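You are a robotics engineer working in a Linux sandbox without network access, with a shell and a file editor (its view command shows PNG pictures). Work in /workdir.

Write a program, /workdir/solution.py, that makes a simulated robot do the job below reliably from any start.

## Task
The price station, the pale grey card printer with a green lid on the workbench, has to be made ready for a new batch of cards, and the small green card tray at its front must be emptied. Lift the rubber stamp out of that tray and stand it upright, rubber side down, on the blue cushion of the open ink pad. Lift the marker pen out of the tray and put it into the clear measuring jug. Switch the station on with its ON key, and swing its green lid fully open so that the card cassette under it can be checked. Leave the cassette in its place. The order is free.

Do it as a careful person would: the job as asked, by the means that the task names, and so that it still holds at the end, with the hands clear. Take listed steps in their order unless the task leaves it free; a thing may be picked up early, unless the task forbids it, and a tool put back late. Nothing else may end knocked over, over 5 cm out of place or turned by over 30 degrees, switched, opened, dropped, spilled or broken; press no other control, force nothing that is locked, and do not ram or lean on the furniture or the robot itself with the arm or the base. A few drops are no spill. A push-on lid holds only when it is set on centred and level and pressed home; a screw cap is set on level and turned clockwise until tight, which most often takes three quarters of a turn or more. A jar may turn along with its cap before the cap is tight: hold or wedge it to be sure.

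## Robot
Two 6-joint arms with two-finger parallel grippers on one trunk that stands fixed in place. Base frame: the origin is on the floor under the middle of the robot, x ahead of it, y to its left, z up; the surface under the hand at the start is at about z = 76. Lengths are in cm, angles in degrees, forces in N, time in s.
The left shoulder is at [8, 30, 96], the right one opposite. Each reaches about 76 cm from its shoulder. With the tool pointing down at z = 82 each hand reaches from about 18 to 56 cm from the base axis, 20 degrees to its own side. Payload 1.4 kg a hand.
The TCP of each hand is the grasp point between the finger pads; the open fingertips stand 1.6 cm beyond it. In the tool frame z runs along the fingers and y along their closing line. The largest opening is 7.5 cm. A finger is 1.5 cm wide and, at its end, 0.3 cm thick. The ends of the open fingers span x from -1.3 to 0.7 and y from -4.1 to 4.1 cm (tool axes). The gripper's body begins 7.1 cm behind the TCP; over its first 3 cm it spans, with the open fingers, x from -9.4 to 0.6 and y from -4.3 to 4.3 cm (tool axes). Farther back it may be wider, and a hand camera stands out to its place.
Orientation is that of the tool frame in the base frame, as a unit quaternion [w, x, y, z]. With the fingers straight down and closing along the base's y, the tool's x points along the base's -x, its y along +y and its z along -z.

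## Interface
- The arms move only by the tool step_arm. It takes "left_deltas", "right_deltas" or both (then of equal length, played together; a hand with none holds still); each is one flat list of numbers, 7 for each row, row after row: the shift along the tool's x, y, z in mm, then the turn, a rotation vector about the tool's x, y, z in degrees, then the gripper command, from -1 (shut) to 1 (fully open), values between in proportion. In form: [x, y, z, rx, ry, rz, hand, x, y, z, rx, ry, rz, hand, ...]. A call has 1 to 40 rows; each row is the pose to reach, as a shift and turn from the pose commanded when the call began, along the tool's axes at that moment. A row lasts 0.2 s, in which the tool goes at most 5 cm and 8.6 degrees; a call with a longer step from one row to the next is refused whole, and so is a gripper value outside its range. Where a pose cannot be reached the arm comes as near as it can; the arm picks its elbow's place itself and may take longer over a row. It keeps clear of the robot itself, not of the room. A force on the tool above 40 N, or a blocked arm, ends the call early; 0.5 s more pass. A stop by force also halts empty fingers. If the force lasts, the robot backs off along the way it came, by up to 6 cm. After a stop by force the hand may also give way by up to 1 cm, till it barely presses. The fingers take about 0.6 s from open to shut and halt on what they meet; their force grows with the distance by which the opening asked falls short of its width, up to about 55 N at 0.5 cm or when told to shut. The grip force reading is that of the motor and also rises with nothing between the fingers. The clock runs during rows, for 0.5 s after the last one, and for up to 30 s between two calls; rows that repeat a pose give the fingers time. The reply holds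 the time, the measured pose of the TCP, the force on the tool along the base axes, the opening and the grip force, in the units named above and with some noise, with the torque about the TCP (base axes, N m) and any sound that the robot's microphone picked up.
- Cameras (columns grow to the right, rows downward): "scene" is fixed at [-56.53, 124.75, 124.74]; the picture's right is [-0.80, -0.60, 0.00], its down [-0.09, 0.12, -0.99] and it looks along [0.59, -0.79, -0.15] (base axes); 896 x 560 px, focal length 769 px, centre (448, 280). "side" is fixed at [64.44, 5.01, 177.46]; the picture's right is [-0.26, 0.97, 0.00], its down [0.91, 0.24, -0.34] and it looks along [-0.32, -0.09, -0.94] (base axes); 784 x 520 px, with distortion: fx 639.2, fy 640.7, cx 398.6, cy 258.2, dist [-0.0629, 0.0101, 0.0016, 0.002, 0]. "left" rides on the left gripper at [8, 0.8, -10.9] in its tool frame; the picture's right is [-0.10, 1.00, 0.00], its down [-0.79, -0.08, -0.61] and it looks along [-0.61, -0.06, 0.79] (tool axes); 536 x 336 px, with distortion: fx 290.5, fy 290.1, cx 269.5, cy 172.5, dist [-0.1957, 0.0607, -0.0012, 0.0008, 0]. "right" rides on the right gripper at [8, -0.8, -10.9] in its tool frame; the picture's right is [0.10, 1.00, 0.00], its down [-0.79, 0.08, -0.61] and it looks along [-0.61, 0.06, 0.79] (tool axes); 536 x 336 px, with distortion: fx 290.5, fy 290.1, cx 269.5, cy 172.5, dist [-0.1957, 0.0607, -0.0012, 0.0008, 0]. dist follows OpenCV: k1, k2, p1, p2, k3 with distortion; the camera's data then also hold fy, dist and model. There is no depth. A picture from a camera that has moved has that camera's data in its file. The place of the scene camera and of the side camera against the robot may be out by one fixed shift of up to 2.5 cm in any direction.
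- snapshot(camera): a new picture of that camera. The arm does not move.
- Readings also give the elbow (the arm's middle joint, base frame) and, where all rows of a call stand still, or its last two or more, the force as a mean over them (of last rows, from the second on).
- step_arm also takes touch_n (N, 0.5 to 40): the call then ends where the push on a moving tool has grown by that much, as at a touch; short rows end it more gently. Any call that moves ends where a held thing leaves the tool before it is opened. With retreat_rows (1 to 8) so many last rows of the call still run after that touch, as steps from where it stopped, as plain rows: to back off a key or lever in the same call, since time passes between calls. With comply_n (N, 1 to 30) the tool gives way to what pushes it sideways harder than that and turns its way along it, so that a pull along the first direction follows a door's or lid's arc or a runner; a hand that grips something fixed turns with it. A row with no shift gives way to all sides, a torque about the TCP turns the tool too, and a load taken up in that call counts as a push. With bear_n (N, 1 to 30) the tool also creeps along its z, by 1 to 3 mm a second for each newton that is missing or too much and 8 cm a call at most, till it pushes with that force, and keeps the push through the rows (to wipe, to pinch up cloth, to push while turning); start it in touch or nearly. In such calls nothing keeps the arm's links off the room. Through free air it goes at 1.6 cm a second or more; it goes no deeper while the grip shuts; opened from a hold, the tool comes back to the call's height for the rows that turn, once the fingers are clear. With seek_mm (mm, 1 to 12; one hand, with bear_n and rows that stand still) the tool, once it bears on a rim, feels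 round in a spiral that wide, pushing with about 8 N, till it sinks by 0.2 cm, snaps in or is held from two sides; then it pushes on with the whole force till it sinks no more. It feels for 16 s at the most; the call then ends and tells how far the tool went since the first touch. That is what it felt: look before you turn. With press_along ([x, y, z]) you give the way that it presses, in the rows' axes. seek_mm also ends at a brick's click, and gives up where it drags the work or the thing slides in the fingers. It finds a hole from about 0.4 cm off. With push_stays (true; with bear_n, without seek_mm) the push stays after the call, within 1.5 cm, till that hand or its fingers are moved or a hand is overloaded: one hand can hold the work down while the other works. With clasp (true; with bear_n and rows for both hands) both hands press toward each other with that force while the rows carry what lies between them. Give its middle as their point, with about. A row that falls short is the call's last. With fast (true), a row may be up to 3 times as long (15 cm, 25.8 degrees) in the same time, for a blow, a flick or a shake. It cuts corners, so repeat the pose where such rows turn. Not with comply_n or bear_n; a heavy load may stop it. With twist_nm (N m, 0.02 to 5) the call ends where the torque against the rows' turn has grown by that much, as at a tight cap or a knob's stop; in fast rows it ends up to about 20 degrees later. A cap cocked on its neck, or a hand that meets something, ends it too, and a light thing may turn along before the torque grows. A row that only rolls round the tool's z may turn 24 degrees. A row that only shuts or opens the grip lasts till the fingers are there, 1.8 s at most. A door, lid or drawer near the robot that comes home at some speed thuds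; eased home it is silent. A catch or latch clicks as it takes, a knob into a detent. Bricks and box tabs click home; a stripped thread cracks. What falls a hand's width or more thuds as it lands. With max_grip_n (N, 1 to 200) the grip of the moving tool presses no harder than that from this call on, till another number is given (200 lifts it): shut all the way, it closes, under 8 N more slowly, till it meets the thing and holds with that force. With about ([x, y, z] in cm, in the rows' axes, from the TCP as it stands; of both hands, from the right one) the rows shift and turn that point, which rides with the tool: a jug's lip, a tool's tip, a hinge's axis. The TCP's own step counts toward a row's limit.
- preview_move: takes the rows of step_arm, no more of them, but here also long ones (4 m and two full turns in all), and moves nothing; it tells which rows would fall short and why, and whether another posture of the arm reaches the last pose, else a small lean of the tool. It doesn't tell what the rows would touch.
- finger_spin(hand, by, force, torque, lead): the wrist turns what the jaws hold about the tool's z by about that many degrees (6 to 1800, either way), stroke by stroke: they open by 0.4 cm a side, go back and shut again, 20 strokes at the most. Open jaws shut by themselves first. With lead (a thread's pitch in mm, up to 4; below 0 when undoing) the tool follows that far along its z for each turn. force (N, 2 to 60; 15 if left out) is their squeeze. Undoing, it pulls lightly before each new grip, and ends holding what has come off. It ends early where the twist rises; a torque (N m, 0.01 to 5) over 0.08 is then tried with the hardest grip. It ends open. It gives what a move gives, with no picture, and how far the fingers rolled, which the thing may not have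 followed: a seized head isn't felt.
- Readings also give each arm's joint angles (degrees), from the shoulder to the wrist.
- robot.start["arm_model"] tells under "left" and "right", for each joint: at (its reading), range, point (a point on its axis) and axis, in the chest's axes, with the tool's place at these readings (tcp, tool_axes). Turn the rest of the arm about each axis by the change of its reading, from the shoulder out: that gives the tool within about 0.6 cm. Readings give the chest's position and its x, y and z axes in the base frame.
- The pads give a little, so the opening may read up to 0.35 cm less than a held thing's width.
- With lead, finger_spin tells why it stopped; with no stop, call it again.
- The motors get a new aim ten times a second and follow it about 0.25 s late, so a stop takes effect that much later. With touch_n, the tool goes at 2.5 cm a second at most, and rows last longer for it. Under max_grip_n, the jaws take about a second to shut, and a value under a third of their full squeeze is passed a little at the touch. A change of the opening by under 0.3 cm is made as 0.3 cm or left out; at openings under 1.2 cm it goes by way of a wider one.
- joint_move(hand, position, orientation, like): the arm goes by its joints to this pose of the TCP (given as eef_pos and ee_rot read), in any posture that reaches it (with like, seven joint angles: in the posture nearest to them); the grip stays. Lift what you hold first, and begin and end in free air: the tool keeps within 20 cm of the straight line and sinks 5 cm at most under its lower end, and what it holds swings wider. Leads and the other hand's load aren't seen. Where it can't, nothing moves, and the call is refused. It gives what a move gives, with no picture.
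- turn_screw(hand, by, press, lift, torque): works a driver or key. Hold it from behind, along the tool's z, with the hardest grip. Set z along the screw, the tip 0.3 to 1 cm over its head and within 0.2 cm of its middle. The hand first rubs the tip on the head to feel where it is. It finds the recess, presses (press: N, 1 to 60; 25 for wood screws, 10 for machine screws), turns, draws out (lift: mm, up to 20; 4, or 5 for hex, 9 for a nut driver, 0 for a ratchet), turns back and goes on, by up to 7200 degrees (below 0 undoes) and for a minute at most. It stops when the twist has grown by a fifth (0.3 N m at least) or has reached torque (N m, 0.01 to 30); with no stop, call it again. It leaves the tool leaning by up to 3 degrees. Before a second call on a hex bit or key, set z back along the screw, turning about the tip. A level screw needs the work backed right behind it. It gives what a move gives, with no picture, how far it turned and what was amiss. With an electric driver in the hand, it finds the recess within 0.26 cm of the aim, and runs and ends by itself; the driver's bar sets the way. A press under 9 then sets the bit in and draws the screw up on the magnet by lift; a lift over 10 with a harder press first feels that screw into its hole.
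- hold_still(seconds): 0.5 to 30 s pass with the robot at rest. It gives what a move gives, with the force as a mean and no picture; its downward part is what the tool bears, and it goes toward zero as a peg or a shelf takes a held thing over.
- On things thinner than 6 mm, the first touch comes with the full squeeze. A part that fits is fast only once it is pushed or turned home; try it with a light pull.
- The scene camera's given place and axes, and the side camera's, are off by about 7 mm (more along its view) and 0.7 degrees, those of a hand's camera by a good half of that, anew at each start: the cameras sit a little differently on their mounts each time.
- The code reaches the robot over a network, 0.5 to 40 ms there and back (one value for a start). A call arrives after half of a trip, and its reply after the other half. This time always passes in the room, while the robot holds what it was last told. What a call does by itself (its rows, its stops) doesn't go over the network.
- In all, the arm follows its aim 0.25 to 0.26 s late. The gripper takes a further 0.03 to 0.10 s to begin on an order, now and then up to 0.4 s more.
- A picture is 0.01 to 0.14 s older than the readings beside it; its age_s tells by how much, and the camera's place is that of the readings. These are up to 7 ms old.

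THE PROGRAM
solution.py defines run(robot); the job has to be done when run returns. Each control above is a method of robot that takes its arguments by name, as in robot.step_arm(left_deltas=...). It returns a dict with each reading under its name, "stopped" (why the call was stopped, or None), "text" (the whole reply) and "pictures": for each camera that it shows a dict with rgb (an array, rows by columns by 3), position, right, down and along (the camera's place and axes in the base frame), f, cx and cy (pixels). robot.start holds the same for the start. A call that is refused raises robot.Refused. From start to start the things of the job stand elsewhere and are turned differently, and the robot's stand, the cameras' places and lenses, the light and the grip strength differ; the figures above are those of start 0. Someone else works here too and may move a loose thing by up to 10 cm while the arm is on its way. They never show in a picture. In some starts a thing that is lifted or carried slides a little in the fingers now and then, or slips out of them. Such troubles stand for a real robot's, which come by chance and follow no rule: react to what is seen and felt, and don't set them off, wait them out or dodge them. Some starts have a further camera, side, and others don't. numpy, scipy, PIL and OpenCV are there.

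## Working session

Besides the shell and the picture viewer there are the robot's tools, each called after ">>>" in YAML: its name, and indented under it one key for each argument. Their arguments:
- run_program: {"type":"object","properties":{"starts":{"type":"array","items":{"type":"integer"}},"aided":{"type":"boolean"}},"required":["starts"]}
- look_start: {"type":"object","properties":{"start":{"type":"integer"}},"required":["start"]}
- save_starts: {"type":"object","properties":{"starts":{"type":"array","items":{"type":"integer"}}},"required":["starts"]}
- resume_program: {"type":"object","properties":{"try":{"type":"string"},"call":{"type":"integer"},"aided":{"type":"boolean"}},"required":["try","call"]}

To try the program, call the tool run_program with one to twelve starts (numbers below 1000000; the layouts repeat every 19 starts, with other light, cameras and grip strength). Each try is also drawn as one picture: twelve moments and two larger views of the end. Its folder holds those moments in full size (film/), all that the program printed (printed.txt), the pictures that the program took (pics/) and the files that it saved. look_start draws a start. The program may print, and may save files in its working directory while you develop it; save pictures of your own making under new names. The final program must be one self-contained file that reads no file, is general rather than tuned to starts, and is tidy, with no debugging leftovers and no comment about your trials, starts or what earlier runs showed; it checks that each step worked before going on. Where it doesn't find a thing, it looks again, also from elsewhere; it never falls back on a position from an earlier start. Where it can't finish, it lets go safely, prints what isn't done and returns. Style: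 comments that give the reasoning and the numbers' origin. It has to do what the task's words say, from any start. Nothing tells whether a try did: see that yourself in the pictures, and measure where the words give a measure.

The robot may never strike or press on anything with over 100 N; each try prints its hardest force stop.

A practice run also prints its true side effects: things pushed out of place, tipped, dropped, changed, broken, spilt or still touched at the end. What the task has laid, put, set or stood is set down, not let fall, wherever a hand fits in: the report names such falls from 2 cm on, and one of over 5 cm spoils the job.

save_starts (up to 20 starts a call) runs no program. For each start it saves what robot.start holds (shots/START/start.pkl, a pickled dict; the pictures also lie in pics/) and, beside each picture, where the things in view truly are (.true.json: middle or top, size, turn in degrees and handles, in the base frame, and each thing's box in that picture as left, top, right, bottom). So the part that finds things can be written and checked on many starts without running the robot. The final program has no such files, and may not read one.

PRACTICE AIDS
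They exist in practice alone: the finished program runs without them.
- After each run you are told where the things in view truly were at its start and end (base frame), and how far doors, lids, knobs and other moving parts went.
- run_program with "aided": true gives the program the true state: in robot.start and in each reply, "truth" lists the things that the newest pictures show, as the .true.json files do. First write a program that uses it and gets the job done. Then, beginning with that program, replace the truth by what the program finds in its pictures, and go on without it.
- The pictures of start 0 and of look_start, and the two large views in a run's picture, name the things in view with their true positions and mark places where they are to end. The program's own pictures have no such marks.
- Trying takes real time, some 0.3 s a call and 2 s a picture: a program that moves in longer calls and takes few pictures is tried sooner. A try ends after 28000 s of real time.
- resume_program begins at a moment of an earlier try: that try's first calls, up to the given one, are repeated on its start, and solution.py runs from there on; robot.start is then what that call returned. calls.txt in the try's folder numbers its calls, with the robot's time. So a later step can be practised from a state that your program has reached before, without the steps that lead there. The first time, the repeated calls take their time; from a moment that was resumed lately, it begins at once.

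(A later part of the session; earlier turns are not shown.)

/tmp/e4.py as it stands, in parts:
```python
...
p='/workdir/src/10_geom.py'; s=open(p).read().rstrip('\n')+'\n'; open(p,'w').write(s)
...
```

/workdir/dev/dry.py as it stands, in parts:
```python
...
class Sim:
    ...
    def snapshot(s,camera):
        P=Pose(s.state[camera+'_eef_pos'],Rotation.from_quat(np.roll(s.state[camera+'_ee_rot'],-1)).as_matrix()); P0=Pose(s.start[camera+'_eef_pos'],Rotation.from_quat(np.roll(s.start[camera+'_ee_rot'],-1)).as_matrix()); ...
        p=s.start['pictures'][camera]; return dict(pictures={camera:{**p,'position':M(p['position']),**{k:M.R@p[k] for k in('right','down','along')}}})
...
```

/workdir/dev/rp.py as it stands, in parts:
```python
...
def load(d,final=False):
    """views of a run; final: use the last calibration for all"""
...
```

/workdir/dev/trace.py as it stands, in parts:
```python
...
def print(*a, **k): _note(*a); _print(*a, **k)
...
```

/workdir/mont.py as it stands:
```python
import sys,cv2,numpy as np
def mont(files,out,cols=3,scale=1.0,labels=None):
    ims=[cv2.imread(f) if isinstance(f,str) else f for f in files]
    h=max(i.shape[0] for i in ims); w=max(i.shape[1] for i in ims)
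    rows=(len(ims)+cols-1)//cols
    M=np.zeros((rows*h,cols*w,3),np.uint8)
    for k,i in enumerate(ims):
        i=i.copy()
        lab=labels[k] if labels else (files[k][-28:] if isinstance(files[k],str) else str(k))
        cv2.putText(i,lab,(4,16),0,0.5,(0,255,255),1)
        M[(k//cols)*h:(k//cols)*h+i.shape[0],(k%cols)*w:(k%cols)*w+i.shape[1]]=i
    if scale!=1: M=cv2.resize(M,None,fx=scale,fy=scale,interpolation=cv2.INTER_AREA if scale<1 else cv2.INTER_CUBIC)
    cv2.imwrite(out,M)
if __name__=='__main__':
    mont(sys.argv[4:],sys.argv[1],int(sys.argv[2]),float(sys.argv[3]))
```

>>> run_program:
  starts: [4001,4002,4003,4004,4005,4006,4007,4008,4009,4010,4011,4012]

```text
start 4001: the program ran to its end; ended at 333 s after 166 calls; force stops 0; side effects: none; picture: runs/053_start4001/film.png
truly, at the start (base frame, cm): rubber stamp middle [44.0, -19.5, 82.3], turned 0.0 degrees; pad top [29.2, 5.5, 77.4], turned 150.0 degrees; marker pen middle [41.0, -13.8, 79.3], turned 0.0 degrees; measuring jug middle [51.5, 5.2, 83.2], turned -112.0 degrees; price station power key middle [50.2, -11.0, 88.6], slid to -0.0 (shut 0.0, open 0.2); price station lid middle [57.0, -17.0, 89.7], turned to -0.0 degrees (shut 0.0, open 92.0); price station print key middle [50.2, -23.0, 88.6], slid to -0.0 (shut 0.0, open 0.2); sponge middle [47.0, 38.0, 77.6]; card cassette middle [58.0, -17.0, 87.5], turned -90.0 degrees; price station middle [54.3, -16.9, 85.2], turned -90.0 degrees; returns card middle [50.0, 50.0, 76.0], turned -5.0 degrees; ink pad middle [27.4, 2.4, 76.8], turned 150.0 degrees; price station plug middle [72.8, -32.5, 84.8], turned -90.0 degrees; kitchen scale tare button middle [45.4, 60.5, 77.9], slid to -0.0 (shut 0.0, open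 0.2); price station cord middle [70.7, -28.1, 77.5]; kitchen scale middle [54.0, 66.0, 76.9], turned -90.0 degrees
truly, at the end (base frame, cm): rubber stamp middle [28.6, 5.3, 81.3], turned 150.0 degrees; pad top [29.2, 5.5, 77.4], turned 150.0 degrees; marker pen middle [52.4, 6.4, 81.9], turned 110.0 degrees; measuring jug middle [51.5, 5.2, 83.2], turned -112.0 degrees; price station power key middle [50.4, -11.0, 88.6], slid to -0.0 (shut 0.0, open 0.2); price station lid middle [62.1, -17.0, 94.5], turned to 92.0 degrees (shut 0.0, open 92.0); kitchen scale tare button middle [45.4, 60.5, 77.9], slid to -0.0 (shut 0.0, open 0.2); sponge middle [47.0, 38.0, 77.6]; returns card middle [50.0, 50.0, 76.0], turned -5.0 degrees; kitchen scale middle [54.0, 66.0, 76.9], turned -90.0 degrees
truly, parts that move: price station power key slides from 0 (shut) to 2 (open) mm: -0 at the start, -0 to -0 on the way, -0 at the end; price station lid turns from 0 (shut) to 92 (open) degrees: -0 at the start, -0 to 92 on the way, 92 at the end; price station print key slides from 0 (shut) to 2 (open) mm: -0 at the start, -0 to -0 on the way, -0 at the end; kitchen scale tare button slides from 0 (shut) to 2 (open) mm: -0 at the start, -0 to -0 on the way, -0 at the end
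Done: the pen is in the jug, the stamp is on the ink pad, the station is on and its lid is open.

start 4002: the program ran to its end; ended at 361 s after 193 calls; force stops 0; side effects: none; picture: runs/053_start4002/film.png
truly, at the start (base frame, cm): rubber stamp middle [49.0, -14.5, 82.3], turned 0.0 degrees; pad top [30.3, -1.4, 77.4], turned 142.0 degrees; marker pen middle [46.0, -8.8, 79.3], turned 0.0 degrees; measuring jug middle [54.2, 12.9, 83.2], turned -82.0 degrees; price station power key middle [55.2, -6.0, 88.6], slid to -0.0 (shut 0.0, open 0.2); price station lid middle [62.0, -12.0, 89.7], turned to -0.0 degrees (shut 0.0, open 92.0); price station print key middle [55.2, -18.0, 88.6], slid to -0.0 (shut 0.0, open 0.2); sponge middle [52.0, 43.0, 77.6]; price station middle [59.3, -11.9, 85.2], turned -90.0 degrees; ink pad middle [28.1, -4.3, 76.8], turned 142.0 degrees; returns card middle [55.0, 55.0, 76.0], turned -5.0 degrees; price station plug middle [77.8, -27.5, 84.8], turned -90.0 degrees; price station cord middle [75.7, -23.1, 77.5]; kitchen scale tare button middle [50.4, 65.5, 77.9], slid to -0.0 (shut 0.0, open 0.2); cleaning cloth middle [78.9, 15.6, 76.1], its own corners [[66.4, 28.7, 76.1], [65.5, 5.0, 76.3], [89.8, 3.6, 76.1], [90.7, 27.3, 76.2]], 100% lying open
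truly, at the end (base frame, cm): rubber stamp middle [31.2, -2.9, 81.3], turned 148.0 degrees; pad top [30.3, -1.4, 77.4], turned 142.0 degrees; marker pen middle [53.5, 13.8, 81.9], turned -73.0 degrees; measuring jug middle [54.2, 12.8, 83.2], turned -82.0 degrees; price station power key middle [55.3, -6.0, 88.6], slid to -0.0 (shut 0.0, open 0.2); price station lid middle [67.1, -12.0, 94.5], turned to 92.0 degrees (shut 0.0, open 92.0); kitchen scale tare button middle [50.4, 65.5, 77.9], slid to -0.0 (shut 0.0, open 0.2); sponge middle [52.0, 43.0, 77.6]; returns card middle [55.0, 55.0, 76.0], turned -5.0 degrees
truly, parts that move: price station power key slides from 0 (shut) to 2 (open) mm: -0 at the start, -0 to -0 on the way, -0 at the end; price station lid turns from 0 (shut) to 92 (open) degrees: -0 at the start, -0 to 92 on the way, 92 at the end; price station print key slides from 0 (shut) to 2 (open) mm: -0 at the start, -0 to -0 on the way, -0 at the end; kitchen scale tare button slides from 0 (shut) to 2 (open) mm: -0 at the start, -0 to -0 on the way, -0 at the end
Done: the pen is in the jug, the stamp is on the ink pad, the station is on and its lid is open.

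start 4003: the program ran to its end; ended at 439 s after 235 calls; force stops 0; side effects: none; picture: runs/053_start4003/film.png
truly, at the start (base frame, cm): rubber stamp middle [54.0, -19.5, 82.3], turned 0.0 degrees; pad top [38.3, 39.7, 77.4], turned -171.0 degrees; marker pen middle [51.0, -13.8, 79.3], turned 0.0 degrees; measuring jug middle [53.0, 16.0, 83.2], turned 151.0 degrees; price station power key middle [60.2, -11.0, 88.6], slid to -0.0 (shut 0.0, open 0.2); price station lid middle [67.0, -17.0, 89.7], turned to -0.0 degrees (shut 0.0, open 92.0); ink pad middle [38.8, 36.1, 76.8], turned -171.0 degrees; price station print key middle [60.2, -23.0, 88.6], slid to -0.0 (shut 0.0, open 0.2); sponge middle [57.0, 38.0, 77.6]; returns card middle [60.0, 50.0, 76.0], turned -5.0 degrees; price station middle [64.3, -16.9, 85.2], turned -90.0 degrees; kitchen scale tare button middle [55.4, 60.5, 77.9], slid to -0.0 (shut 0.0, open 0.2); price station plug middle [82.8, -32.5, 84.8], turned -90.0 degrees; price station cord middle [80.7, -28.1, 77.5]; kitchen scale middle [64.0, 66.0, 76.9], turned -90.0 degrees
truly, at the end (base frame, cm): rubber stamp middle [38.2, 39.9, 81.3], turned 9.0 degrees; pad top [38.3, 39.7, 77.4], turned -171.0 degrees; marker pen middle [55.1, 15.3, 81.9], turned 122.0 degrees; measuring jug middle [53.0, 16.0, 83.2], turned 151.0 degrees; price station power key middle [60.2, -11.0, 88.6], slid to -0.0 (shut 0.0, open 0.2); price station lid middle [72.0, -17.0, 94.5], turned to 92.0 degrees (shut 0.0, open 92.0); ink pad middle [38.8, 36.1, 76.8], turned -171.0 degrees
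truly, parts that move: price station power key slides from 0 (shut) to 2 (open) mm: -0 at the start, -0 to -0 on the way, -0 at the end; price station lid turns from 0 (shut) to 92 (open) degrees: -0 at the start, -0 to 92 on the way, 92 at the end; price station print key slides from 0 (shut) to 2 (open) mm: -0 at the start, -0 to -0 on the way, -0 at the end; kitchen scale tare button slides from 0 (shut) to 2 (open) mm: -0 at the start, -0 to -0 on the way, -0 at the end; right workbench drawer slides from 0 (shut) to 475 (open) mm: 0 at the start, 0 to 0 on the way, 0 at the end; middle workbench drawer slides from 0 (shut) to 475 (open) mm: 0 at the start, 0 to 0 on the way, 0 at the end
Done: the pen is in the jug, the stamp is on the ink pad, the station is on and its lid is open.

start 4004: the program ran to its end; ended at 439 s after 227 calls; force stops 0; side effects: none; picture: runs/053_start4004/film.png
truly, at the start (base frame, cm): rubber stamp middle [49.0, -19.5, 82.3], turned 0.0 degrees; pad top [28.6, 31.1, 77.4], turned 151.0 degrees; marker pen middle [46.0, -13.8, 79.3], turned 0.0 degrees; measuring jug middle [52.9, 22.3, 83.2], turned 157.0 degrees; price station power key middle [55.2, -11.0, 88.6], slid to -0.0 (shut 0.0, open 0.2); price station lid middle [62.0, -17.0, 89.7], turned to -0.0 degrees (shut 0.0, open 92.0); ink pad middle [26.9, 27.9, 76.8], turned 151.0 degrees; price station print key middle [55.2, -23.0, 88.6], slid to -0.0 (shut 0.0, open 0.2); sponge middle [52.0, 38.0, 77.6]; returns card middle [55.0, 50.0, 76.0], turned -5.0 degrees; price station middle [59.3, -16.9, 85.2], turned -90.0 degrees; kitchen scale tare button middle [50.4, 60.5, 77.9], slid to -0.0 (shut 0.0, open 0.2); price station plug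 middle [77.8, -32.5, 84.8], turned -90.0 degrees; price station cord middle [75.7, -28.1, 77.5]; kitchen scale middle [59.0, 66.0, 76.9], turned -90.0 degrees
truly, at the end (base frame, cm): rubber stamp middle [28.8, 31.1, 81.3], turned -30.0 degrees; pad top [28.6, 31.1, 77.4], turned 151.0 degrees; marker pen middle [54.8, 20.4, 82.6], turned -60.0 degrees; measuring jug middle [52.9, 22.2, 83.2], turned 157.0 degrees; price station power key middle [55.3, -11.0, 88.6], slid to -0.0 (shut 0.0, open 0.2); price station lid middle [67.0, -17.0, 94.5], turned to 92.0 degrees (shut 0.0, open 92.0); ink pad middle [26.9, 27.9, 76.8], turned 151.0 degrees; kitchen scale tare button middle [50.4, 60.5, 77.9], slid to -0.0 (shut 0.0, open 0.2); sponge middle [52.0, 38.0, 77.6]; returns card middle [55.0, 50.0, 76.0], turned -5.0 degrees
truly, parts that move: price station power key slides from 0 (shut) to 2 (open) mm: -0 at the start, -0 to -0 on the way, -0 at the end; price station lid turns from 0 (shut) to 92 (open) degrees: -0 at the start, -0 to 92 on the way, 92 at the end; price station print key slides from 0 (shut) to 2 (open) mm: -0 at the start, -0 to -0 on the way, -0 at the end; kitchen scale tare button slides from 0 (shut) to 2 (open) mm: -0 at the start, -0 to -0 on the way, -0 at the end; middle workbench drawer slides from 0 (shut) to 475 (open) mm: 0 at the start, 0 to 0 on the way, 0 at the end
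Done: the pen is in the jug, the stamp is on the ink pad, the station is on and its lid is open.

start 4005: the program ran to its end; ended at 374 s after 196 calls; force stops 0; side effects: none; picture: runs/053_start4005/film.png
truly, at the start (base frame, cm): rubber stamp middle [49.0, -14.5, 82.3], turned 0.0 degrees; pad top [32.2, 15.0, 77.4], turned 72.0 degrees; marker pen middle [46.0, -8.8, 79.3], turned 0.0 degrees; measuring jug middle [54.3, 14.1, 83.2], turned -7.0 degrees; price station power key middle [55.2, -6.0, 88.6], slid to -0.0 (shut 0.0, open 0.2); price station lid middle [62.0, -12.0, 89.7], turned to -0.0 degrees (shut 0.0, open 92.0); price station print key middle [55.2, -18.0, 88.6], slid to -0.0 (shut 0.0, open 0.2); ink pad middle [28.8, 16.1, 76.8], turned 72.0 degrees; sponge middle [52.0, 43.0, 77.6]; price station middle [59.3, -11.9, 85.2], turned -90.0 degrees; returns card middle [55.0, 55.0, 76.0], turned -5.0 degrees; price station plug middle [77.8, -27.5, 84.8], turned -90.0 degrees; price station cord middle [75.7, -23.1, 77.5]; kitchen scale tare button middle [50.4, 65.5, 77.9], slid to -0.0 (shut 0.0, open 0.2); cleaning cloth middle [78.9, 15.6, 76.1], its own corners [[66.4, 28.7, 76.1], [65.5, 5.0, 76.3], [89.8, 3.6, 76.1], [90.7, 27.3, 76.2]], 100% lying open
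truly, at the end (base frame, cm): rubber stamp middle [32.2, 15.3, 81.3], turned 72.0 degrees; pad top [32.2, 15.0, 77.4], turned 72.0 degrees; marker pen middle [53.6, 14.3, 81.9], turned 119.0 degrees; measuring jug middle [54.4, 14.1, 83.2], turned -7.0 degrees; price station power key middle [55.2, -6.0, 88.6], slid to -0.0 (shut 0.0, open 0.2); price station lid middle [67.0, -12.0, 94.5], turned to 92.0 degrees (shut 0.0, open 92.0); kitchen scale tare button middle [50.4, 65.5, 77.9], slid to -0.0 (shut 0.0, open 0.2); sponge middle [52.0, 43.0, 77.6]; returns card middle [55.0, 55.0, 76.0], turned -5.0 degrees
truly, parts that move: price station power key slides from 0 (shut) to 2 (open) mm: -0 at the start, -0 to -0 on the way, -0 at the end; price station lid turns from 0 (shut) to 92 (open) degrees: -0 at the start, -0 to 92 on the way, 92 at the end; price station print key slides from 0 (shut) to 2 (open) mm: -0 at the start, -0 to -0 on the way, -0 at the end; kitchen scale tare button slides from 0 (shut) to 2 (open) mm: -0 at the start, -0 to -0 on the way, -0 at the end
Done: the pen is in the jug, the stamp is on the ink pad, the station is on and its lid is open.

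start 4006: the program ran to its end; ended at 384 s after 205 calls; force stops 0; side effects: none; picture: runs/053_start4006/film.png
truly, at the start (base frame, cm): rubber stamp middle [49.0, -14.5, 82.3], turned 0.0 degrees; pad top [34.8, 22.6, 77.4], turned 176.0 degrees; marker pen middle [46.0, -8.8, 79.3], turned 0.0 degrees; measuring jug middle [54.7, 22.6, 83.2], turned -167.0 degrees; price station power key middle [55.2, -6.0, 88.6], slid to -0.0 (shut 0.0, open 0.2); price station lid middle [62.0, -12.0, 89.7], turned to -0.0 degrees (shut 0.0, open 92.0); ink pad middle [34.6, 19.0, 76.8], turned 176.0 degrees; price station print key middle [55.2, -18.0, 88.6], slid to -0.0 (shut 0.0, open 0.2); sponge middle [52.0, 43.0, 77.6]; card cassette middle [63.0, -12.0, 87.5], turned -90.0 degrees; price station middle [59.3, -11.9, 85.2], turned -90.0 degrees; returns card middle [55.0, 55.0, 76.0], turned -5.0 degrees; price station plug middle [77.8, -27.5, 84.8], turned -90.0 degrees; price station cord middle [75.7, -23.1, 77.5]; kitchen scale tare button middle [50.4, 65.5, 77.9], slid to -0.0 (shut 0.0, open 0.2); cleaning cloth middle [78.9, 15.6, 76.1], its own corners [[66.4, 28.7, 76.1], [65.5, 5.0, 76.3], [89.8, 3.6, 76.1], [90.7, 27.3, 76.2]], 100% lying open
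truly, at the end (base frame, cm): rubber stamp middle [34.6, 22.5, 81.3], turned -9.0 degrees; pad top [34.8, 22.6, 77.4], turned 176.0 degrees; marker pen middle [56.4, 22.8, 81.9], turned 126.0 degrees; measuring jug middle [54.7, 22.6, 83.2], turned -167.0 degrees; price station power key middle [55.2, -6.0, 88.6], slid to -0.0 (shut 0.0, open 0.2); price station lid middle [67.0, -12.0, 94.5], turned to 92.0 degrees (shut 0.0, open 92.0); kitchen scale tare button middle [50.4, 65.5, 77.9], slid to -0.0 (shut 0.0, open 0.2); sponge middle [52.0, 43.0, 77.6]; returns card middle [55.0, 55.0, 76.0], turned -5.0 degrees; ink pad middle [34.6, 19.0, 76.8], turned 176.0 degrees
truly, parts that move: price station power key slides from 0 (shut) to 2 (open) mm: -0 at the start, -0 to -0 on the way, -0 at the end; price station lid turns from 0 (shut) to 92 (open) degrees: -0 at the start, -0 to 92 on the way, 92 at the end; price station print key slides from 0 (shut) to 2 (open) mm: -0 at the start, -0 to -0 on the way, -0 at the end; kitchen scale tare button slides from 0 (shut) to 2 (open) mm: -0 at the start, -0 to -0 on the way, -0 at the end; right workbench drawer slides from 0 (shut) to 475 (open) mm: 0 at the start, 0 to 0 on the way, 0 at the end
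Done: the pen is in the jug, the stamp is on the ink pad, the station is on and its lid is open.

start 4007: the program ran to its end; ended at 404 s after 208 calls; force stops 0; side effects: none; picture: runs/053_start4007/film.png
truly, at the start (base frame, cm): rubber stamp middle [49.0, -9.5, 82.3], turned 0.0 degrees; pad top [27.1, 12.9, 77.4], turned 8.0 degrees; marker pen middle [46.0, -3.8, 79.3], turned 0.0 degrees; measuring jug middle [45.9, 13.6, 83.2], turned -18.0 degrees; price station power key middle [55.2, -1.0, 88.6], slid to -0.0 (shut 0.0, open 0.2); price station lid middle [62.0, -7.0, 89.7], turned to -0.0 degrees (shut 0.0, open 92.0); price station print key middle [55.2, -13.0, 88.6], slid to -0.0 (shut 0.0, open 0.2); ink pad middle [26.6, 16.5, 76.8], turned 8.0 degrees; sponge middle [52.0, 48.0, 77.6]; price station middle [59.3, -6.9, 85.2], turned -90.0 degrees; returns card middle [55.0, 60.0, 76.0], turned -5.0 degrees; price station plug middle [77.8, -22.5, 84.8], turned -90.0 degrees; right workbench drawer middle [43.2, 1.5, 63.8], slid to 0.0 (shut 0.0, open 47.5); price station cord middle [75.7, -18.1, 77.5]; cleaning cloth middle [78.9, 20.6, 76.1], its own corners [[66.4, 33.7, 76.1], [65.5, 10.0, 76.3], [89.8, 8.6, 76.1], [90.7, 32.3, 76.2]], 100% lying open; kitchen scale tare button middle [50.4, 70.5, 77.9], slid to -0.0 (shut 0.0, open 0.2)
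truly, at the end (base frame, cm): rubber stamp middle [26.9, 12.9, 81.3], turned 8.0 degrees; pad top [27.1, 12.9, 77.4], turned 8.0 degrees; marker pen middle [51.6, 15.5, 82.6], turned -129.0 degrees; measuring jug middle [52.4, 13.8, 83.2], turned -17.0 degrees; price station power key middle [55.2, -1.0, 88.6], slid to -0.0 (shut 0.0, open 0.2); price station lid middle [67.0, -7.0, 94.5], turned to 92.0 degrees (shut 0.0, open 92.0); kitchen scale tare button middle [50.4, 70.5, 77.9], slid to -0.0 (shut 0.0, open 0.2); returns card middle [55.0, 60.0, 76.0], turned -5.0 degrees
truly, parts that move: price station power key slides from 0 (shut) to 2 (open) mm: -0 at the start, -0 to -0 on the way, -0 at the end; price station lid turns from 0 (shut) to 92 (open) degrees: -0 at the start, -0 to 92 on the way, 92 at the end; price station print key slides from 0 (shut) to 2 (open) mm: -0 at the start, -0 to -0 on the way, -0 at the end; right workbench drawer slides from 0 (shut) to 475 (open) mm: 0 at the start, 0 to 0 on the way, 0 at the end; kitchen scale tare button slides from 0 (shut) to 2 (open) mm: -0 at the start, -0 to -0 on the way, -0 at the end; middle workbench drawer slides from 0 (shut) to 475 (open) mm: 0 at the start, 0 to 0 on the way, 0 at the end
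Done: the pen is in the jug, the stamp is on the ink pad, the station is on and its lid is open.

start 4008: the program ran to its end; ended at 399 s after 201 calls; force stops 0; side effects: none; picture: runs/053_start4008/film.png
truly, at the start (base frame, cm): rubber stamp middle [44.0, -19.5, 82.3], turned 0.0 degrees; pad top [22.0, 20.5, 77.4], turned -153.0 degrees; marker pen middle [41.0, -13.8, 79.3], turned 0.0 degrees; measuring jug middle [51.9, 6.3, 83.2], turned 108.0 degrees; price station power key middle [50.2, -11.0, 88.6], slid to -0.0 (shut 0.0, open 0.2); price station lid middle [57.0, -17.0, 89.7], turned to -0.0 degrees (shut 0.0, open 92.0); price station print key middle [50.2, -23.0, 88.6], slid to -0.0 (shut 0.0, open 0.2); sponge middle [47.0, 38.0, 77.6]; ink pad middle [23.7, 17.3, 76.8], turned -153.0 degrees; price station middle [54.3, -16.9, 85.2], turned -90.0 degrees; returns card middle [50.0, 50.0, 76.0], turned -5.0 degrees; price station plug middle [72.8, -32.5, 84.8], turned -90.0 degrees; price station cord middle [70.7, -28.1, 77.5]; kitchen scale middle [54.0, 66.0, 76.9], turned -90.0 degrees; cleaning cloth middle [73.9, 10.6, 76.1], its own corners [[61.4, 23.7, 76.1], [60.5, 0.0, 76.3], [84.8, -1.4, 76.1], [85.7, 22.3, 76.2]], 100% lying open
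truly, at the end (base frame, cm): rubber stamp middle [22.2, 20.5, 81.3], turned 26.0 degrees; pad top [22.0, 20.5, 77.4], turned -153.0 degrees; marker pen middle [53.5, 5.1, 82.5], turned 30.0 degrees; measuring jug middle [51.9, 6.3, 83.2], turned 108.0 degrees; price station power key middle [50.3, -11.0, 88.6], slid to -0.0 (shut 0.0, open 0.2); price station lid middle [62.1, -17.0, 94.5], turned to 92.0 degrees (shut 0.0, open 92.0); returns card middle [50.0, 50.0, 76.0], turned -5.0 degrees; sponge middle [47.0, 38.0, 77.6]; price station print key middle [50.3, -23.0, 88.6], slid to -0.0 (shut 0.0, open 0.2); kitchen scale middle [54.0, 66.0, 76.9], turned -90.0 degrees; ink pad middle [23.7, 17.3, 76.8], turned -153.0 degrees
truly, parts that move: price station power key slides from 0 (shut) to 2 (open) mm: -0 at the start, -0 to -0 on the way, -0 at the end; price station lid turns from 0 (shut) to 92 (open) degrees: -0 at the start, -0 to 92 on the way, 92 at the end; price station print key slides from 0 (shut) to 2 (open) mm: -0 at the start, -0 to -0 on the way, -0 at the end; kitchen scale tare button slides from 0 (shut) to 2 (open) mm: -0 at the start, -0 to -0 on the way, -0 at the end
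Done: the pen is in the jug, the stamp is on the ink pad, the station is on and its lid is open.

start 4009: the program ran to its end; ended at 372 s after 190 calls; force stops 0; side effects: none; picture: runs/053_start4009/film.png
truly, at the start (base frame, cm): rubber stamp middle [49.0, -14.5, 82.3], turned 0.0 degrees; pad top [30.2, 5.0, 77.4], turned 30.0 degrees; marker pen middle [46.0, -8.8, 79.3], turned 0.0 degrees; measuring jug middle [53.5, 13.9, 83.2], turned -77.0 degrees; price station power key middle [55.2, -6.0, 88.6], slid to -0.0 (shut 0.0, open 0.2); price station lid middle [62.0, -12.0, 89.7], turned to -0.0 degrees (shut 0.0, open 92.0); price station print key middle [55.2, -18.0, 88.6], slid to -0.0 (shut 0.0, open 0.2); sponge middle [52.0, 43.0, 77.6]; ink pad middle [28.4, 8.1, 76.8], turned 30.0 degrees; price station middle [59.3, -11.9, 85.2], turned -90.0 degrees; returns card middle [55.0, 55.0, 76.0], turned -5.0 degrees; price station plug middle [77.8, -27.5, 84.8], turned -90.0 degrees; price station cord middle [75.7, -23.1, 77.5]; cleaning cloth middle [78.9, 15.6, 76.1], its own corners [[66.4, 28.7, 76.1], [65.5, 5.0, 76.3], [89.8, 3.6, 76.1], [90.7, 27.3, 76.2]], 100% lying open
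truly, at the end (base frame, cm): rubber stamp middle [30.0, 4.8, 81.3], turned 30.0 degrees; pad top [30.2, 5.0, 77.4], turned 30.0 degrees; marker pen middle [53.7, 15.2, 81.9], turned 118.0 degrees; measuring jug middle [53.5, 13.9, 83.2], turned -77.0 degrees; price station power key middle [55.2, -6.0, 88.6], slid to -0.0 (shut 0.0, open 0.2); price station lid middle [67.0, -12.0, 94.5], turned to 92.0 degrees (shut 0.0, open 92.0); sponge middle [52.0, 43.0, 77.6]; returns card middle [55.0, 55.0, 76.0], turned -5.0 degrees
truly, parts that move: price station power key slides from 0 (shut) to 2 (open) mm: -0 at the start, -0 to -0 on the way, -0 at the end; price station lid turns from 0 (shut) to 92 (open) degrees: -0 at the start, -0 to 92 on the way, 92 at the end; price station print key slides from 0 (shut) to 2 (open) mm: -0 at the start, -0 to -0 on the way, -0 at the end; kitchen scale tare button slides from 0 (shut) to 2 (open) mm: -0 at the start, -0 to -0 on the way, -0 at the end
Done: the pen is in the jug, the stamp is on the ink pad, the station is on and its lid is open.

start 4010: the program ran to its end; ended at 360 s after 186 calls; force stops 0; side effects: none; picture: runs/053_start4010/film.png
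truly, at the start (base frame, cm): rubber stamp middle [49.0, -9.5, 82.3], turned 0.0 degrees; pad top [32.1, 13.0, 77.4], turned 72.0 degrees; marker pen middle [46.0, -3.8, 79.3], turned 0.0 degrees; measuring jug middle [52.0, 33.0, 83.2], turned 150.0 degrees; price station power key middle [55.2, -1.0, 88.6], slid to -0.0 (shut 0.0, open 0.2); price station lid middle [62.0, -7.0, 89.7], turned to -0.0 degrees (shut 0.0, open 92.0); ink pad middle [28.6, 14.1, 76.8], turned 72.0 degrees; price station print key middle [55.2, -13.0, 88.6], slid to -0.0 (shut 0.0, open 0.2); sponge middle [52.0, 48.0, 77.6]; price station middle [59.3, -6.9, 85.2], turned -90.0 degrees; returns card middle [55.0, 60.0, 76.0], turned -5.0 degrees; price station plug middle [77.8, -22.5, 84.8], turned -90.0 degrees; price station cord middle [75.7, -18.1, 77.5]; cleaning cloth middle [78.9, 20.6, 76.1], its own corners [[66.4, 33.7, 76.1], [65.5, 10.0, 76.3], [89.8, 8.6, 76.1], [90.7, 32.3, 76.2]], 100% lying open; kitchen scale tare button middle [50.4, 70.5, 77.9], slid to -0.0 (shut 0.0, open 0.2)
truly, at the end (base frame, cm): rubber stamp middle [31.8, 12.8, 81.3], turned 72.0 degrees; pad top [32.1, 13.0, 77.4], turned 72.0 degrees; marker pen middle [53.8, 32.0, 81.6], turned -29.0 degrees; measuring jug middle [52.0, 33.0, 83.2], turned 150.0 degrees; price station power key middle [55.2, -1.0, 88.6], slid to -0.0 (shut 0.0, open 0.2); price station lid middle [67.0, -7.0, 94.5], turned to 92.0 degrees (shut 0.0, open 92.0); sponge middle [52.0, 48.0, 77.6]; kitchen scale tare button middle [50.4, 70.5, 77.9], slid to -0.0 (shut 0.0, open 0.2); returns card middle [55.0, 60.0, 76.0], turned -5.0 degrees
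truly, parts that move: price station power key slides from 0 (shut) to 2 (open) mm: -0 at the start, -0 to -0 on the way, -0 at the end; price station lid turns from 0 (shut) to 92 (open) degrees: -0 at the start, -0 to 92 on the way, 92 at the end; price station print key slides from 0 (shut) to 2 (open) mm: -0 at the start, -0 to -0 on the way, -0 at the end; kitchen scale tare button slides from 0 (shut) to 2 (open) mm: -0 at the start, -0 to -0 on the way, -0 at the end
Done: the pen is in the jug, the stamp is on the ink pad, the station is on and its lid is open.

start 4011: the program ran to its end; ended at 390 s after 211 calls; force stops 0; side effects: none; picture: runs/053_start4011/film.png
truly, at the start (base frame, cm): rubber stamp middle [49.0, -14.5, 82.3], turned 0.0 degrees; pad top [29.5, 22.4, 77.4], turned 139.0 degrees; marker pen middle [46.0, -8.8, 79.3], turned 0.0 degrees; measuring jug middle [49.8, 27.3, 83.2], turned 46.0 degrees; price station power key middle [55.2, -6.0, 88.6], slid to -0.0 (shut 0.0, open 0.2); price station lid middle [62.0, -12.0, 89.7], turned to -0.0 degrees (shut 0.0, open 92.0); ink pad middle [27.1, 19.7, 76.8], turned 139.0 degrees; price station print key middle [55.2, -18.0, 88.6], slid to -0.0 (shut 0.0, open 0.2); sponge middle [52.0, 43.0, 77.6]; card cassette middle [63.0, -12.0, 87.5], turned -90.0 degrees; price station middle [59.3, -11.9, 85.2], turned -90.0 degrees; returns card middle [55.0, 55.0, 76.0], turned -5.0 degrees; price station plug middle [77.8, -27.5, 84.8], turned -90.0 degrees; price station cord middle [75.7, -23.1, 77.5]; kitchen scale tare button middle [50.4, 65.5, 77.9], slid to -0.0 (shut 0.0, open 0.2)
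truly, at the end (base frame, cm): rubber stamp middle [30.9, 22.1, 81.3], turned 144.0 degrees; pad top [29.5, 22.4, 77.4], turned 139.0 degrees; marker pen middle [48.1, 25.7, 81.9], turned -76.0 degrees; measuring jug middle [49.8, 27.2, 83.2], turned 46.0 degrees; price station power key middle [55.2, -6.0, 88.6], slid to -0.0 (shut 0.0, open 0.2); price station lid middle [67.0, -12.0, 94.5], turned to 92.0 degrees (shut 0.0, open 92.0); kitchen scale tare button middle [50.4, 65.5, 77.9], slid to -0.0 (shut 0.0, open 0.2); sponge middle [52.0, 43.0, 77.6]; returns card middle [55.0, 55.0, 76.0], turned -5.0 degrees; ink pad middle [27.1, 19.7, 76.8], turned 139.0 degrees
truly, parts that move: price station power key slides from 0 (shut) to 2 (open) mm: -0 at the start, -0 to -0 on the way, -0 at the end; price station lid turns from 0 (shut) to 92 (open) degrees: -0 at the start, -0 to 92 on the way, 92 at the end; price station print key slides from 0 (shut) to 2 (open) mm: -0 at the start, -0 to -0 on the way, -0 at the end; kitchen scale tare button slides from 0 (shut) to 2 (open) mm: -0 at the start, -0 to -0 on the way, -0 at the end
Done: the pen is in the jug, the stamp is on the ink pad, the station is on and its lid is open.

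start 4012: the program ran to its end; ended at 330 s after 184 calls; force stops 0; side effects: none; picture: runs/053_start4012/film.png
truly, at the start (base frame, cm): rubber stamp middle [49.0, -14.5, 82.3], turned 0.0 degrees; pad top [30.8, -4.4, 77.4], turned 6.0 degrees; marker pen middle [46.0, -8.8, 79.3], turned 0.0 degrees; measuring jug middle [42.4, 22.4, 83.2], turned -11.0 degrees; price station power key middle [55.2, -6.0, 88.6], slid to -0.0 (shut 0.0, open 0.2); price station lid middle [62.0, -12.0, 89.7], turned to -0.0 degrees (shut 0.0, open 92.0); price station print key middle [55.2, -18.0, 88.6], slid to -0.0 (shut 0.0, open 0.2); sponge middle [52.0, 43.0, 77.6]; price station middle [59.3, -11.9, 85.2], turned -90.0 degrees; ink pad middle [30.4, -0.8, 76.8], turned 6.0 degrees; returns card middle [55.0, 55.0, 76.0], turned -5.0 degrees; price station plug middle [77.8, -27.5, 84.8], turned -90.0 degrees; price station cord middle [75.7, -23.1, 77.5]; kitchen scale tare button middle [50.4, 65.5, 77.9], slid to -0.0 (shut 0.0, open 0.2); cleaning cloth middle [78.9, 15.6, 76.1], its own corners [[66.4, 28.7, 76.1], [65.5, 5.0, 76.3], [89.8, 3.6, 76.1], [90.7, 27.3, 76.2]], 100% lying open
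truly, at the end (base frame, cm): rubber stamp middle [30.7, -4.7, 81.3], turned 15.0 degrees; pad top [30.8, -4.4, 77.4], turned 6.0 degrees; marker pen middle [41.3, 22.5, 81.9], turned -11.0 degrees; measuring jug middle [42.4, 22.4, 83.2], turned -11.0 degrees; price station power key middle [55.2, -6.0, 88.6], slid to -0.0 (shut 0.0, open 0.2); price station lid middle [67.0, -12.0, 94.5], turned to 92.0 degrees (shut 0.0, open 92.0); kitchen scale tare button middle [50.4, 65.5, 77.9], slid to -0.0 (shut 0.0, open 0.2); sponge middle [52.0, 43.0, 77.6]; returns card middle [55.0, 55.0, 76.0], turned -5.0 degrees
truly, parts that move: price station power key slides from 0 (shut) to 2 (open) mm: -0 at the start, -0 to -0 on the way, -0 at the end; price station lid turns from 0 (shut) to 92 (open) degrees: -0 at the start, -0 to 92 on the way, 92 at the end; price station print key slides from 0 (shut) to 2 (open) mm: -0 at the start, -0 to -0 on the way, -0 at the end; kitchen scale tare button slides from 0 (shut) to 2 (open) mm: -0 at the start, -0 to -0 on the way, -0 at the end
Done: the pen is in the jug, the stamp is on the ink pad, the station is on and its lid is open.
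```

```bash
cd /workdir; ls runs/053_start4007 runs/053_start4007/pics runs/053_start4007/film | head -80; head -30 runs/053_start4007/calls.txt; cat dev/t_pics.py; cat dev/peek.py; cat dev/calls.py
```

```text
runs/053_start4007:
calls.txt
film
film.png
pics
printed.txt
solution.py

runs/053_start4007/film:
00_0s.png
01_19s.png
02_48s.png
03_67s.png
04_84s.png
05_124s.png
06_156s.png
07_197s.png
08_242s.png
09_289s.png
10_362s.png
11_404s.png

runs/053_start4007/pics:
000_left.json
000_left.png
000_right.json
000_right.png
000_scene.json
000_scene.png
000_side.json
000_side.png
003_left.json
003_left.png
007_right.json
007_right.png
010_right.json
010_right.png
014_right.json
014_right.png
017_right.json
017_right.png
021_right.json
021_right.png
026_left.json
026_left.png
030_left.json
030_left.png
034_left.json
034_left.png
037_left.json
037_left.png
043_right.json
043_right.png
048_left.json
048_left.png
054_right.json
054_right.png
057_right.json
057_right.png
061_right.json
061_right.png
066_left.json
066_left.png
073_right.json
073_right.png
085_right.json
085_right.png
100_left.json
100_left.png
106_right.json
106_right.png
122_right.json
122_right.png
125_left.json
125_left.png
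130_right.json
130_right.png
133_right.json
133_right.png
136_left.json
1 2.0 s step_arm
2 3.0 s hold_still
3 3.0 s snapshot
4 4.9 s step_arm
5 5.9 s hold_still
6 6.0 s snapshot
7 8.8 s step_arm
8 9.8 s hold_still
9 9.8 s snapshot
10 12.0 s step_arm
11 13.0 s hold_still
12 13.0 s snapshot
13 15.8 s step_arm
14 16.8 s hold_still
15 16.8 s snapshot
16 19.1 s step_arm
17 20.1 s hold_still
18 20.1 s snapshot
19 25.1 s step_arm
20 27.9 s step_arm
21 28.9 s hold_still
22 28.9 s snapshot
23 31.0 s step_arm
24 32.0 s hold_still
25 32.0 s snapshot
26 35.1 s step_arm
27 36.1 s hold_still
28 36.1 s snapshot
29 39.1 s step_arm
30 40.1 s hold_still
import sys,glob,cv2,numpy as np,json
d=sys.argv[1]; lo,hi=int(sys.argv[2]),int(sys.argv[3]); s=float(sys.argv[4]) if len(sys.argv)>4 else .6; n=int(sys.argv[5]) if len(sys.argv)>5 else 4
P=[p for p in sorted(glob.glob(f'/workdir/runs/{d}/pics/*.png')) if not p.split('/')[-1].startswith('000')]
T=[l.split() for l in open(f'/workdir/runs/{d}/calls.txt') if 'snapshot' in l]
ims=[]
for p,t in zip(P,T):
    if lo<=int(t[0])<=hi:
        im=cv2.imread(p).astype('f4'); im=(im*min(2,110/im[:150].mean())).clip(0,255).astype('u1'); im=cv2.resize(im,None,fx=s,fy=s,interpolation=cv2.INTER_AREA)
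        cv2.putText(im,f"{p.split('/')[-1][:-4]} c{t[0]} {t[1]}s",(4,im.shape[0]-6),0,.5,(0,255,255),1); ims.append(im)
ims+=[ims[0]*0]*(-len(ims)%n)
cv2.imwrite('/workdir/v/a.png',np.vstack([np.hstack(ims[i:i+n]) for i in range(0,len(ims),n)]))
import cv2
def run(robot):
    s = robot.start
    for k in ('right_eef_pos', 'right_ee_rot', 'right_ft_force', 'right_gripper_width', 'right_joint angles', 'left_eef_pos'): print(k, s[k])
    r = robot.snapshot(camera='scene')
    r = robot.snapshot(camera='side')
    r = robot.snapshot(camera='right')
from rp import *
d=sys.argv[1]; a,z=int(sys.argv[2]),int(sys.argv[3])
L=pickle.load(open(f'/workdir/runs/{d}/log.pkl','rb')); b,V=load(d)
for n,k,kw,r in L['calls']:
    if a<=n<=z:
        hs=[h for h in('left','right') if h+'_deltas' in kw] or sys.argv[4:5] or ['right']; h=hs[0]
        arm=getattr(b,h); arm.note(r); arm.errors=L['errors'][h]; P=b.station.inverse@arm.pose
        rows=np.array(kw.get(h+'_deltas',[0]*7)).reshape(-1,7)
        print(n,k[:4],h[0],len(rows),'t%.1f'%r['clock'],'tcp',P.p,'tip',P((0.65,0,1.6)),'tilt%.0f'%np.degrees(np.arcsin(-P.R[2,0])),'F',r[h+'_ft_force'],'w',arm.opening,'q',arm.readings.round(0),r['stopped'] or '',' '.join(l for l in r['text'].split('\n') if 'heard' in l or 'reach' in l)[:90])
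```

View /workdir/runs/053_start4007/film.png

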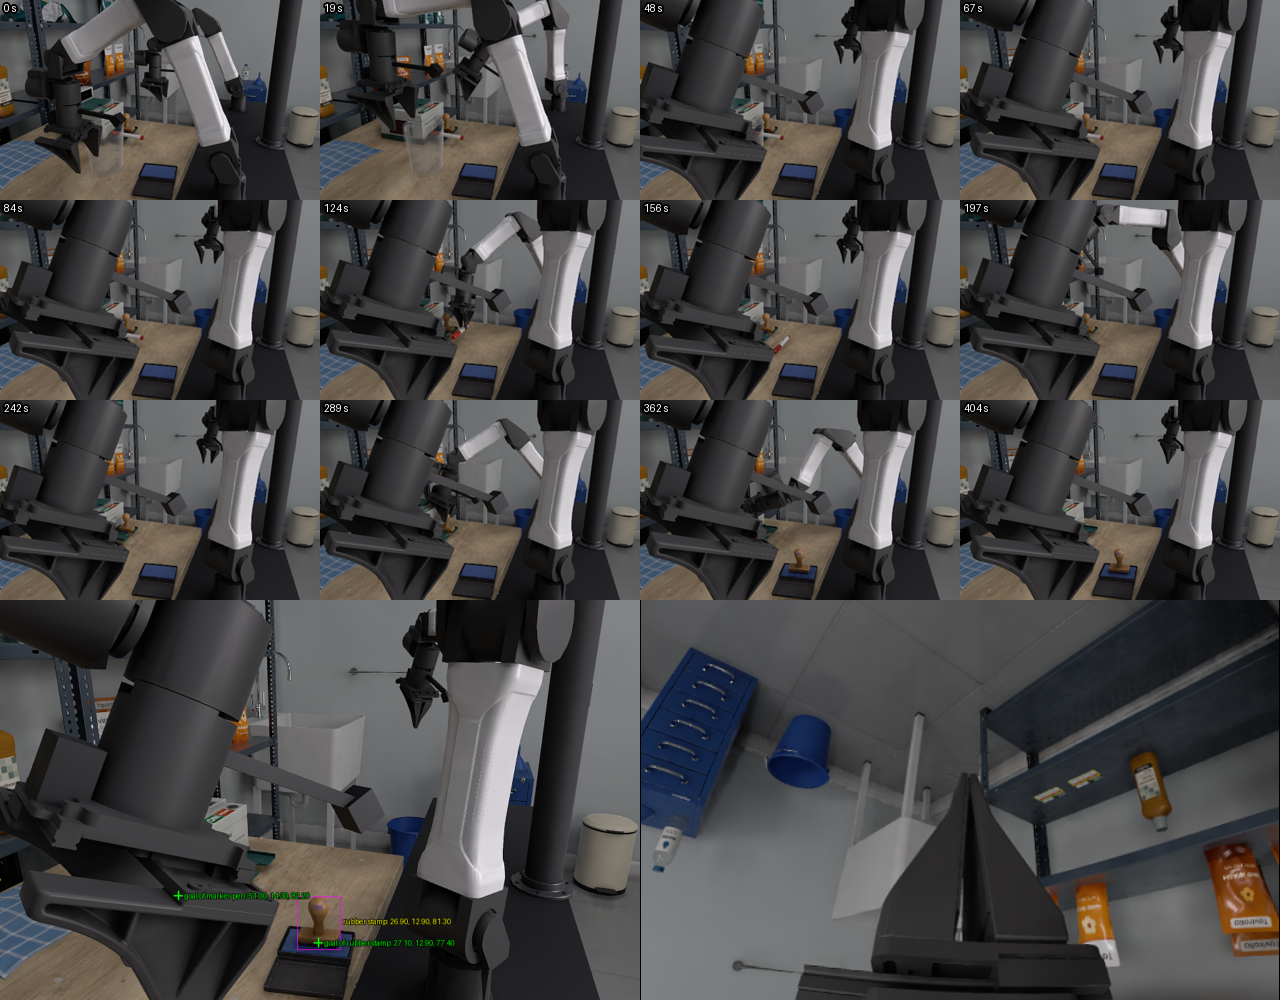

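```bash
cd /workdir/dev; python3 t_pics.py 053_start4007 0 140 .55 5; cat > t_jugtrack.py <<'EOF'
# draws the true start (green) and end (red) jug outlines into a run's hand pictures (uncalibrated cameras)
from rp import *
import json
d=sys.argv[1]; a=np.array(eval(sys.argv[2])); z=np.array(eval(sys.argv[3]))
P=[p for p in sorted(glob.glob(f'/workdir/runs/{d}/pics/*.png')) if not p.split('/')[-1].startswith('000')]
T=[l.split() for l in open(f'/workdir/runs/{d}/calls.txt') if 'snapshot' in l]
print(json.load(open(P[0][:-4]+'.json')))
EOF
python3 t_jugtrack.py 053_start4007 '(45.9,13.6)' '(52.4,13.8)'
```

```text
{'position': [31.62, 30.98, 110.76], 'right': [0.0973, 0.9952, 0.0014], 'down': [0.797, -0.0787, 0.5989], 'along': [0.5962, -0.0571, -0.8008], 'f': 290.5, 'cx': 269.5, 'cy': 172.5, 'fy': 290.1, 'dist': [-0.1957, 0.0607, -0.0012, 0.0008, 0], 'model': 'radial', 'age_s': 0.046}
```

View /workdir/v/a.png

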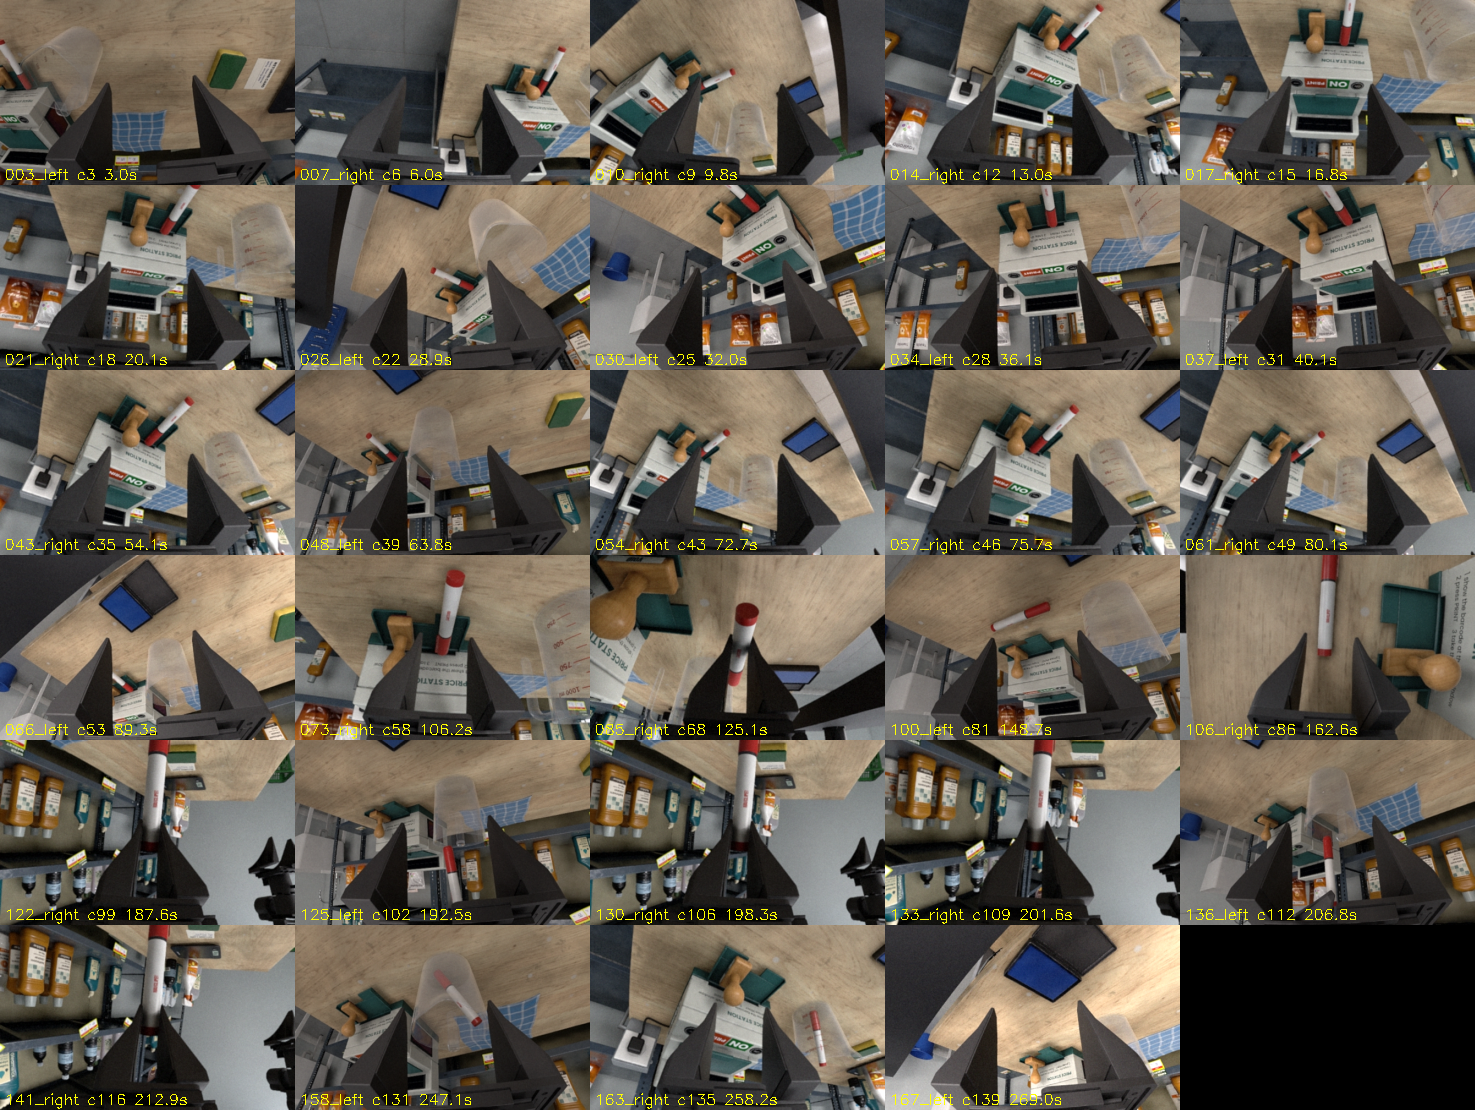

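```bash
cd /workdir; sed -n 81,102p runs/053_start4007/calls.txt; cat > dev/peek2.py <<'EOF'
def run(robot):
    s = robot.start
    for k in ('clock', 'right_eef_pos', 'right_ee_rot', 'right_gripper_width', 'left_eef_pos'): print(k, s[k])
    r = robot.snapshot(camera='side')
EOF
cp dev/peek2.py solution.py
```

```text
81 148.7 s snapshot
82 155.6 s step_arm
83 156.5 s step_arm
84 161.6 s step_arm
85 162.6 s hold_still
86 162.6 s snapshot
87 164.2 s step_arm
88 165.1 s step_arm
89 166.2 s step_arm
90 167.2 s step_arm
91 168.1 s step_arm
92 169.0 s step_arm
93 169.9 s step_arm
94 172.4 s step_arm
95 174.2 s step_arm
96 182.9 s step_arm
97 186.6 s step_arm
98 187.6 s hold_still
99 187.6 s snapshot
100 191.4 s step_arm
101 192.5 s hold_still
102 192.5 s snapshot
```

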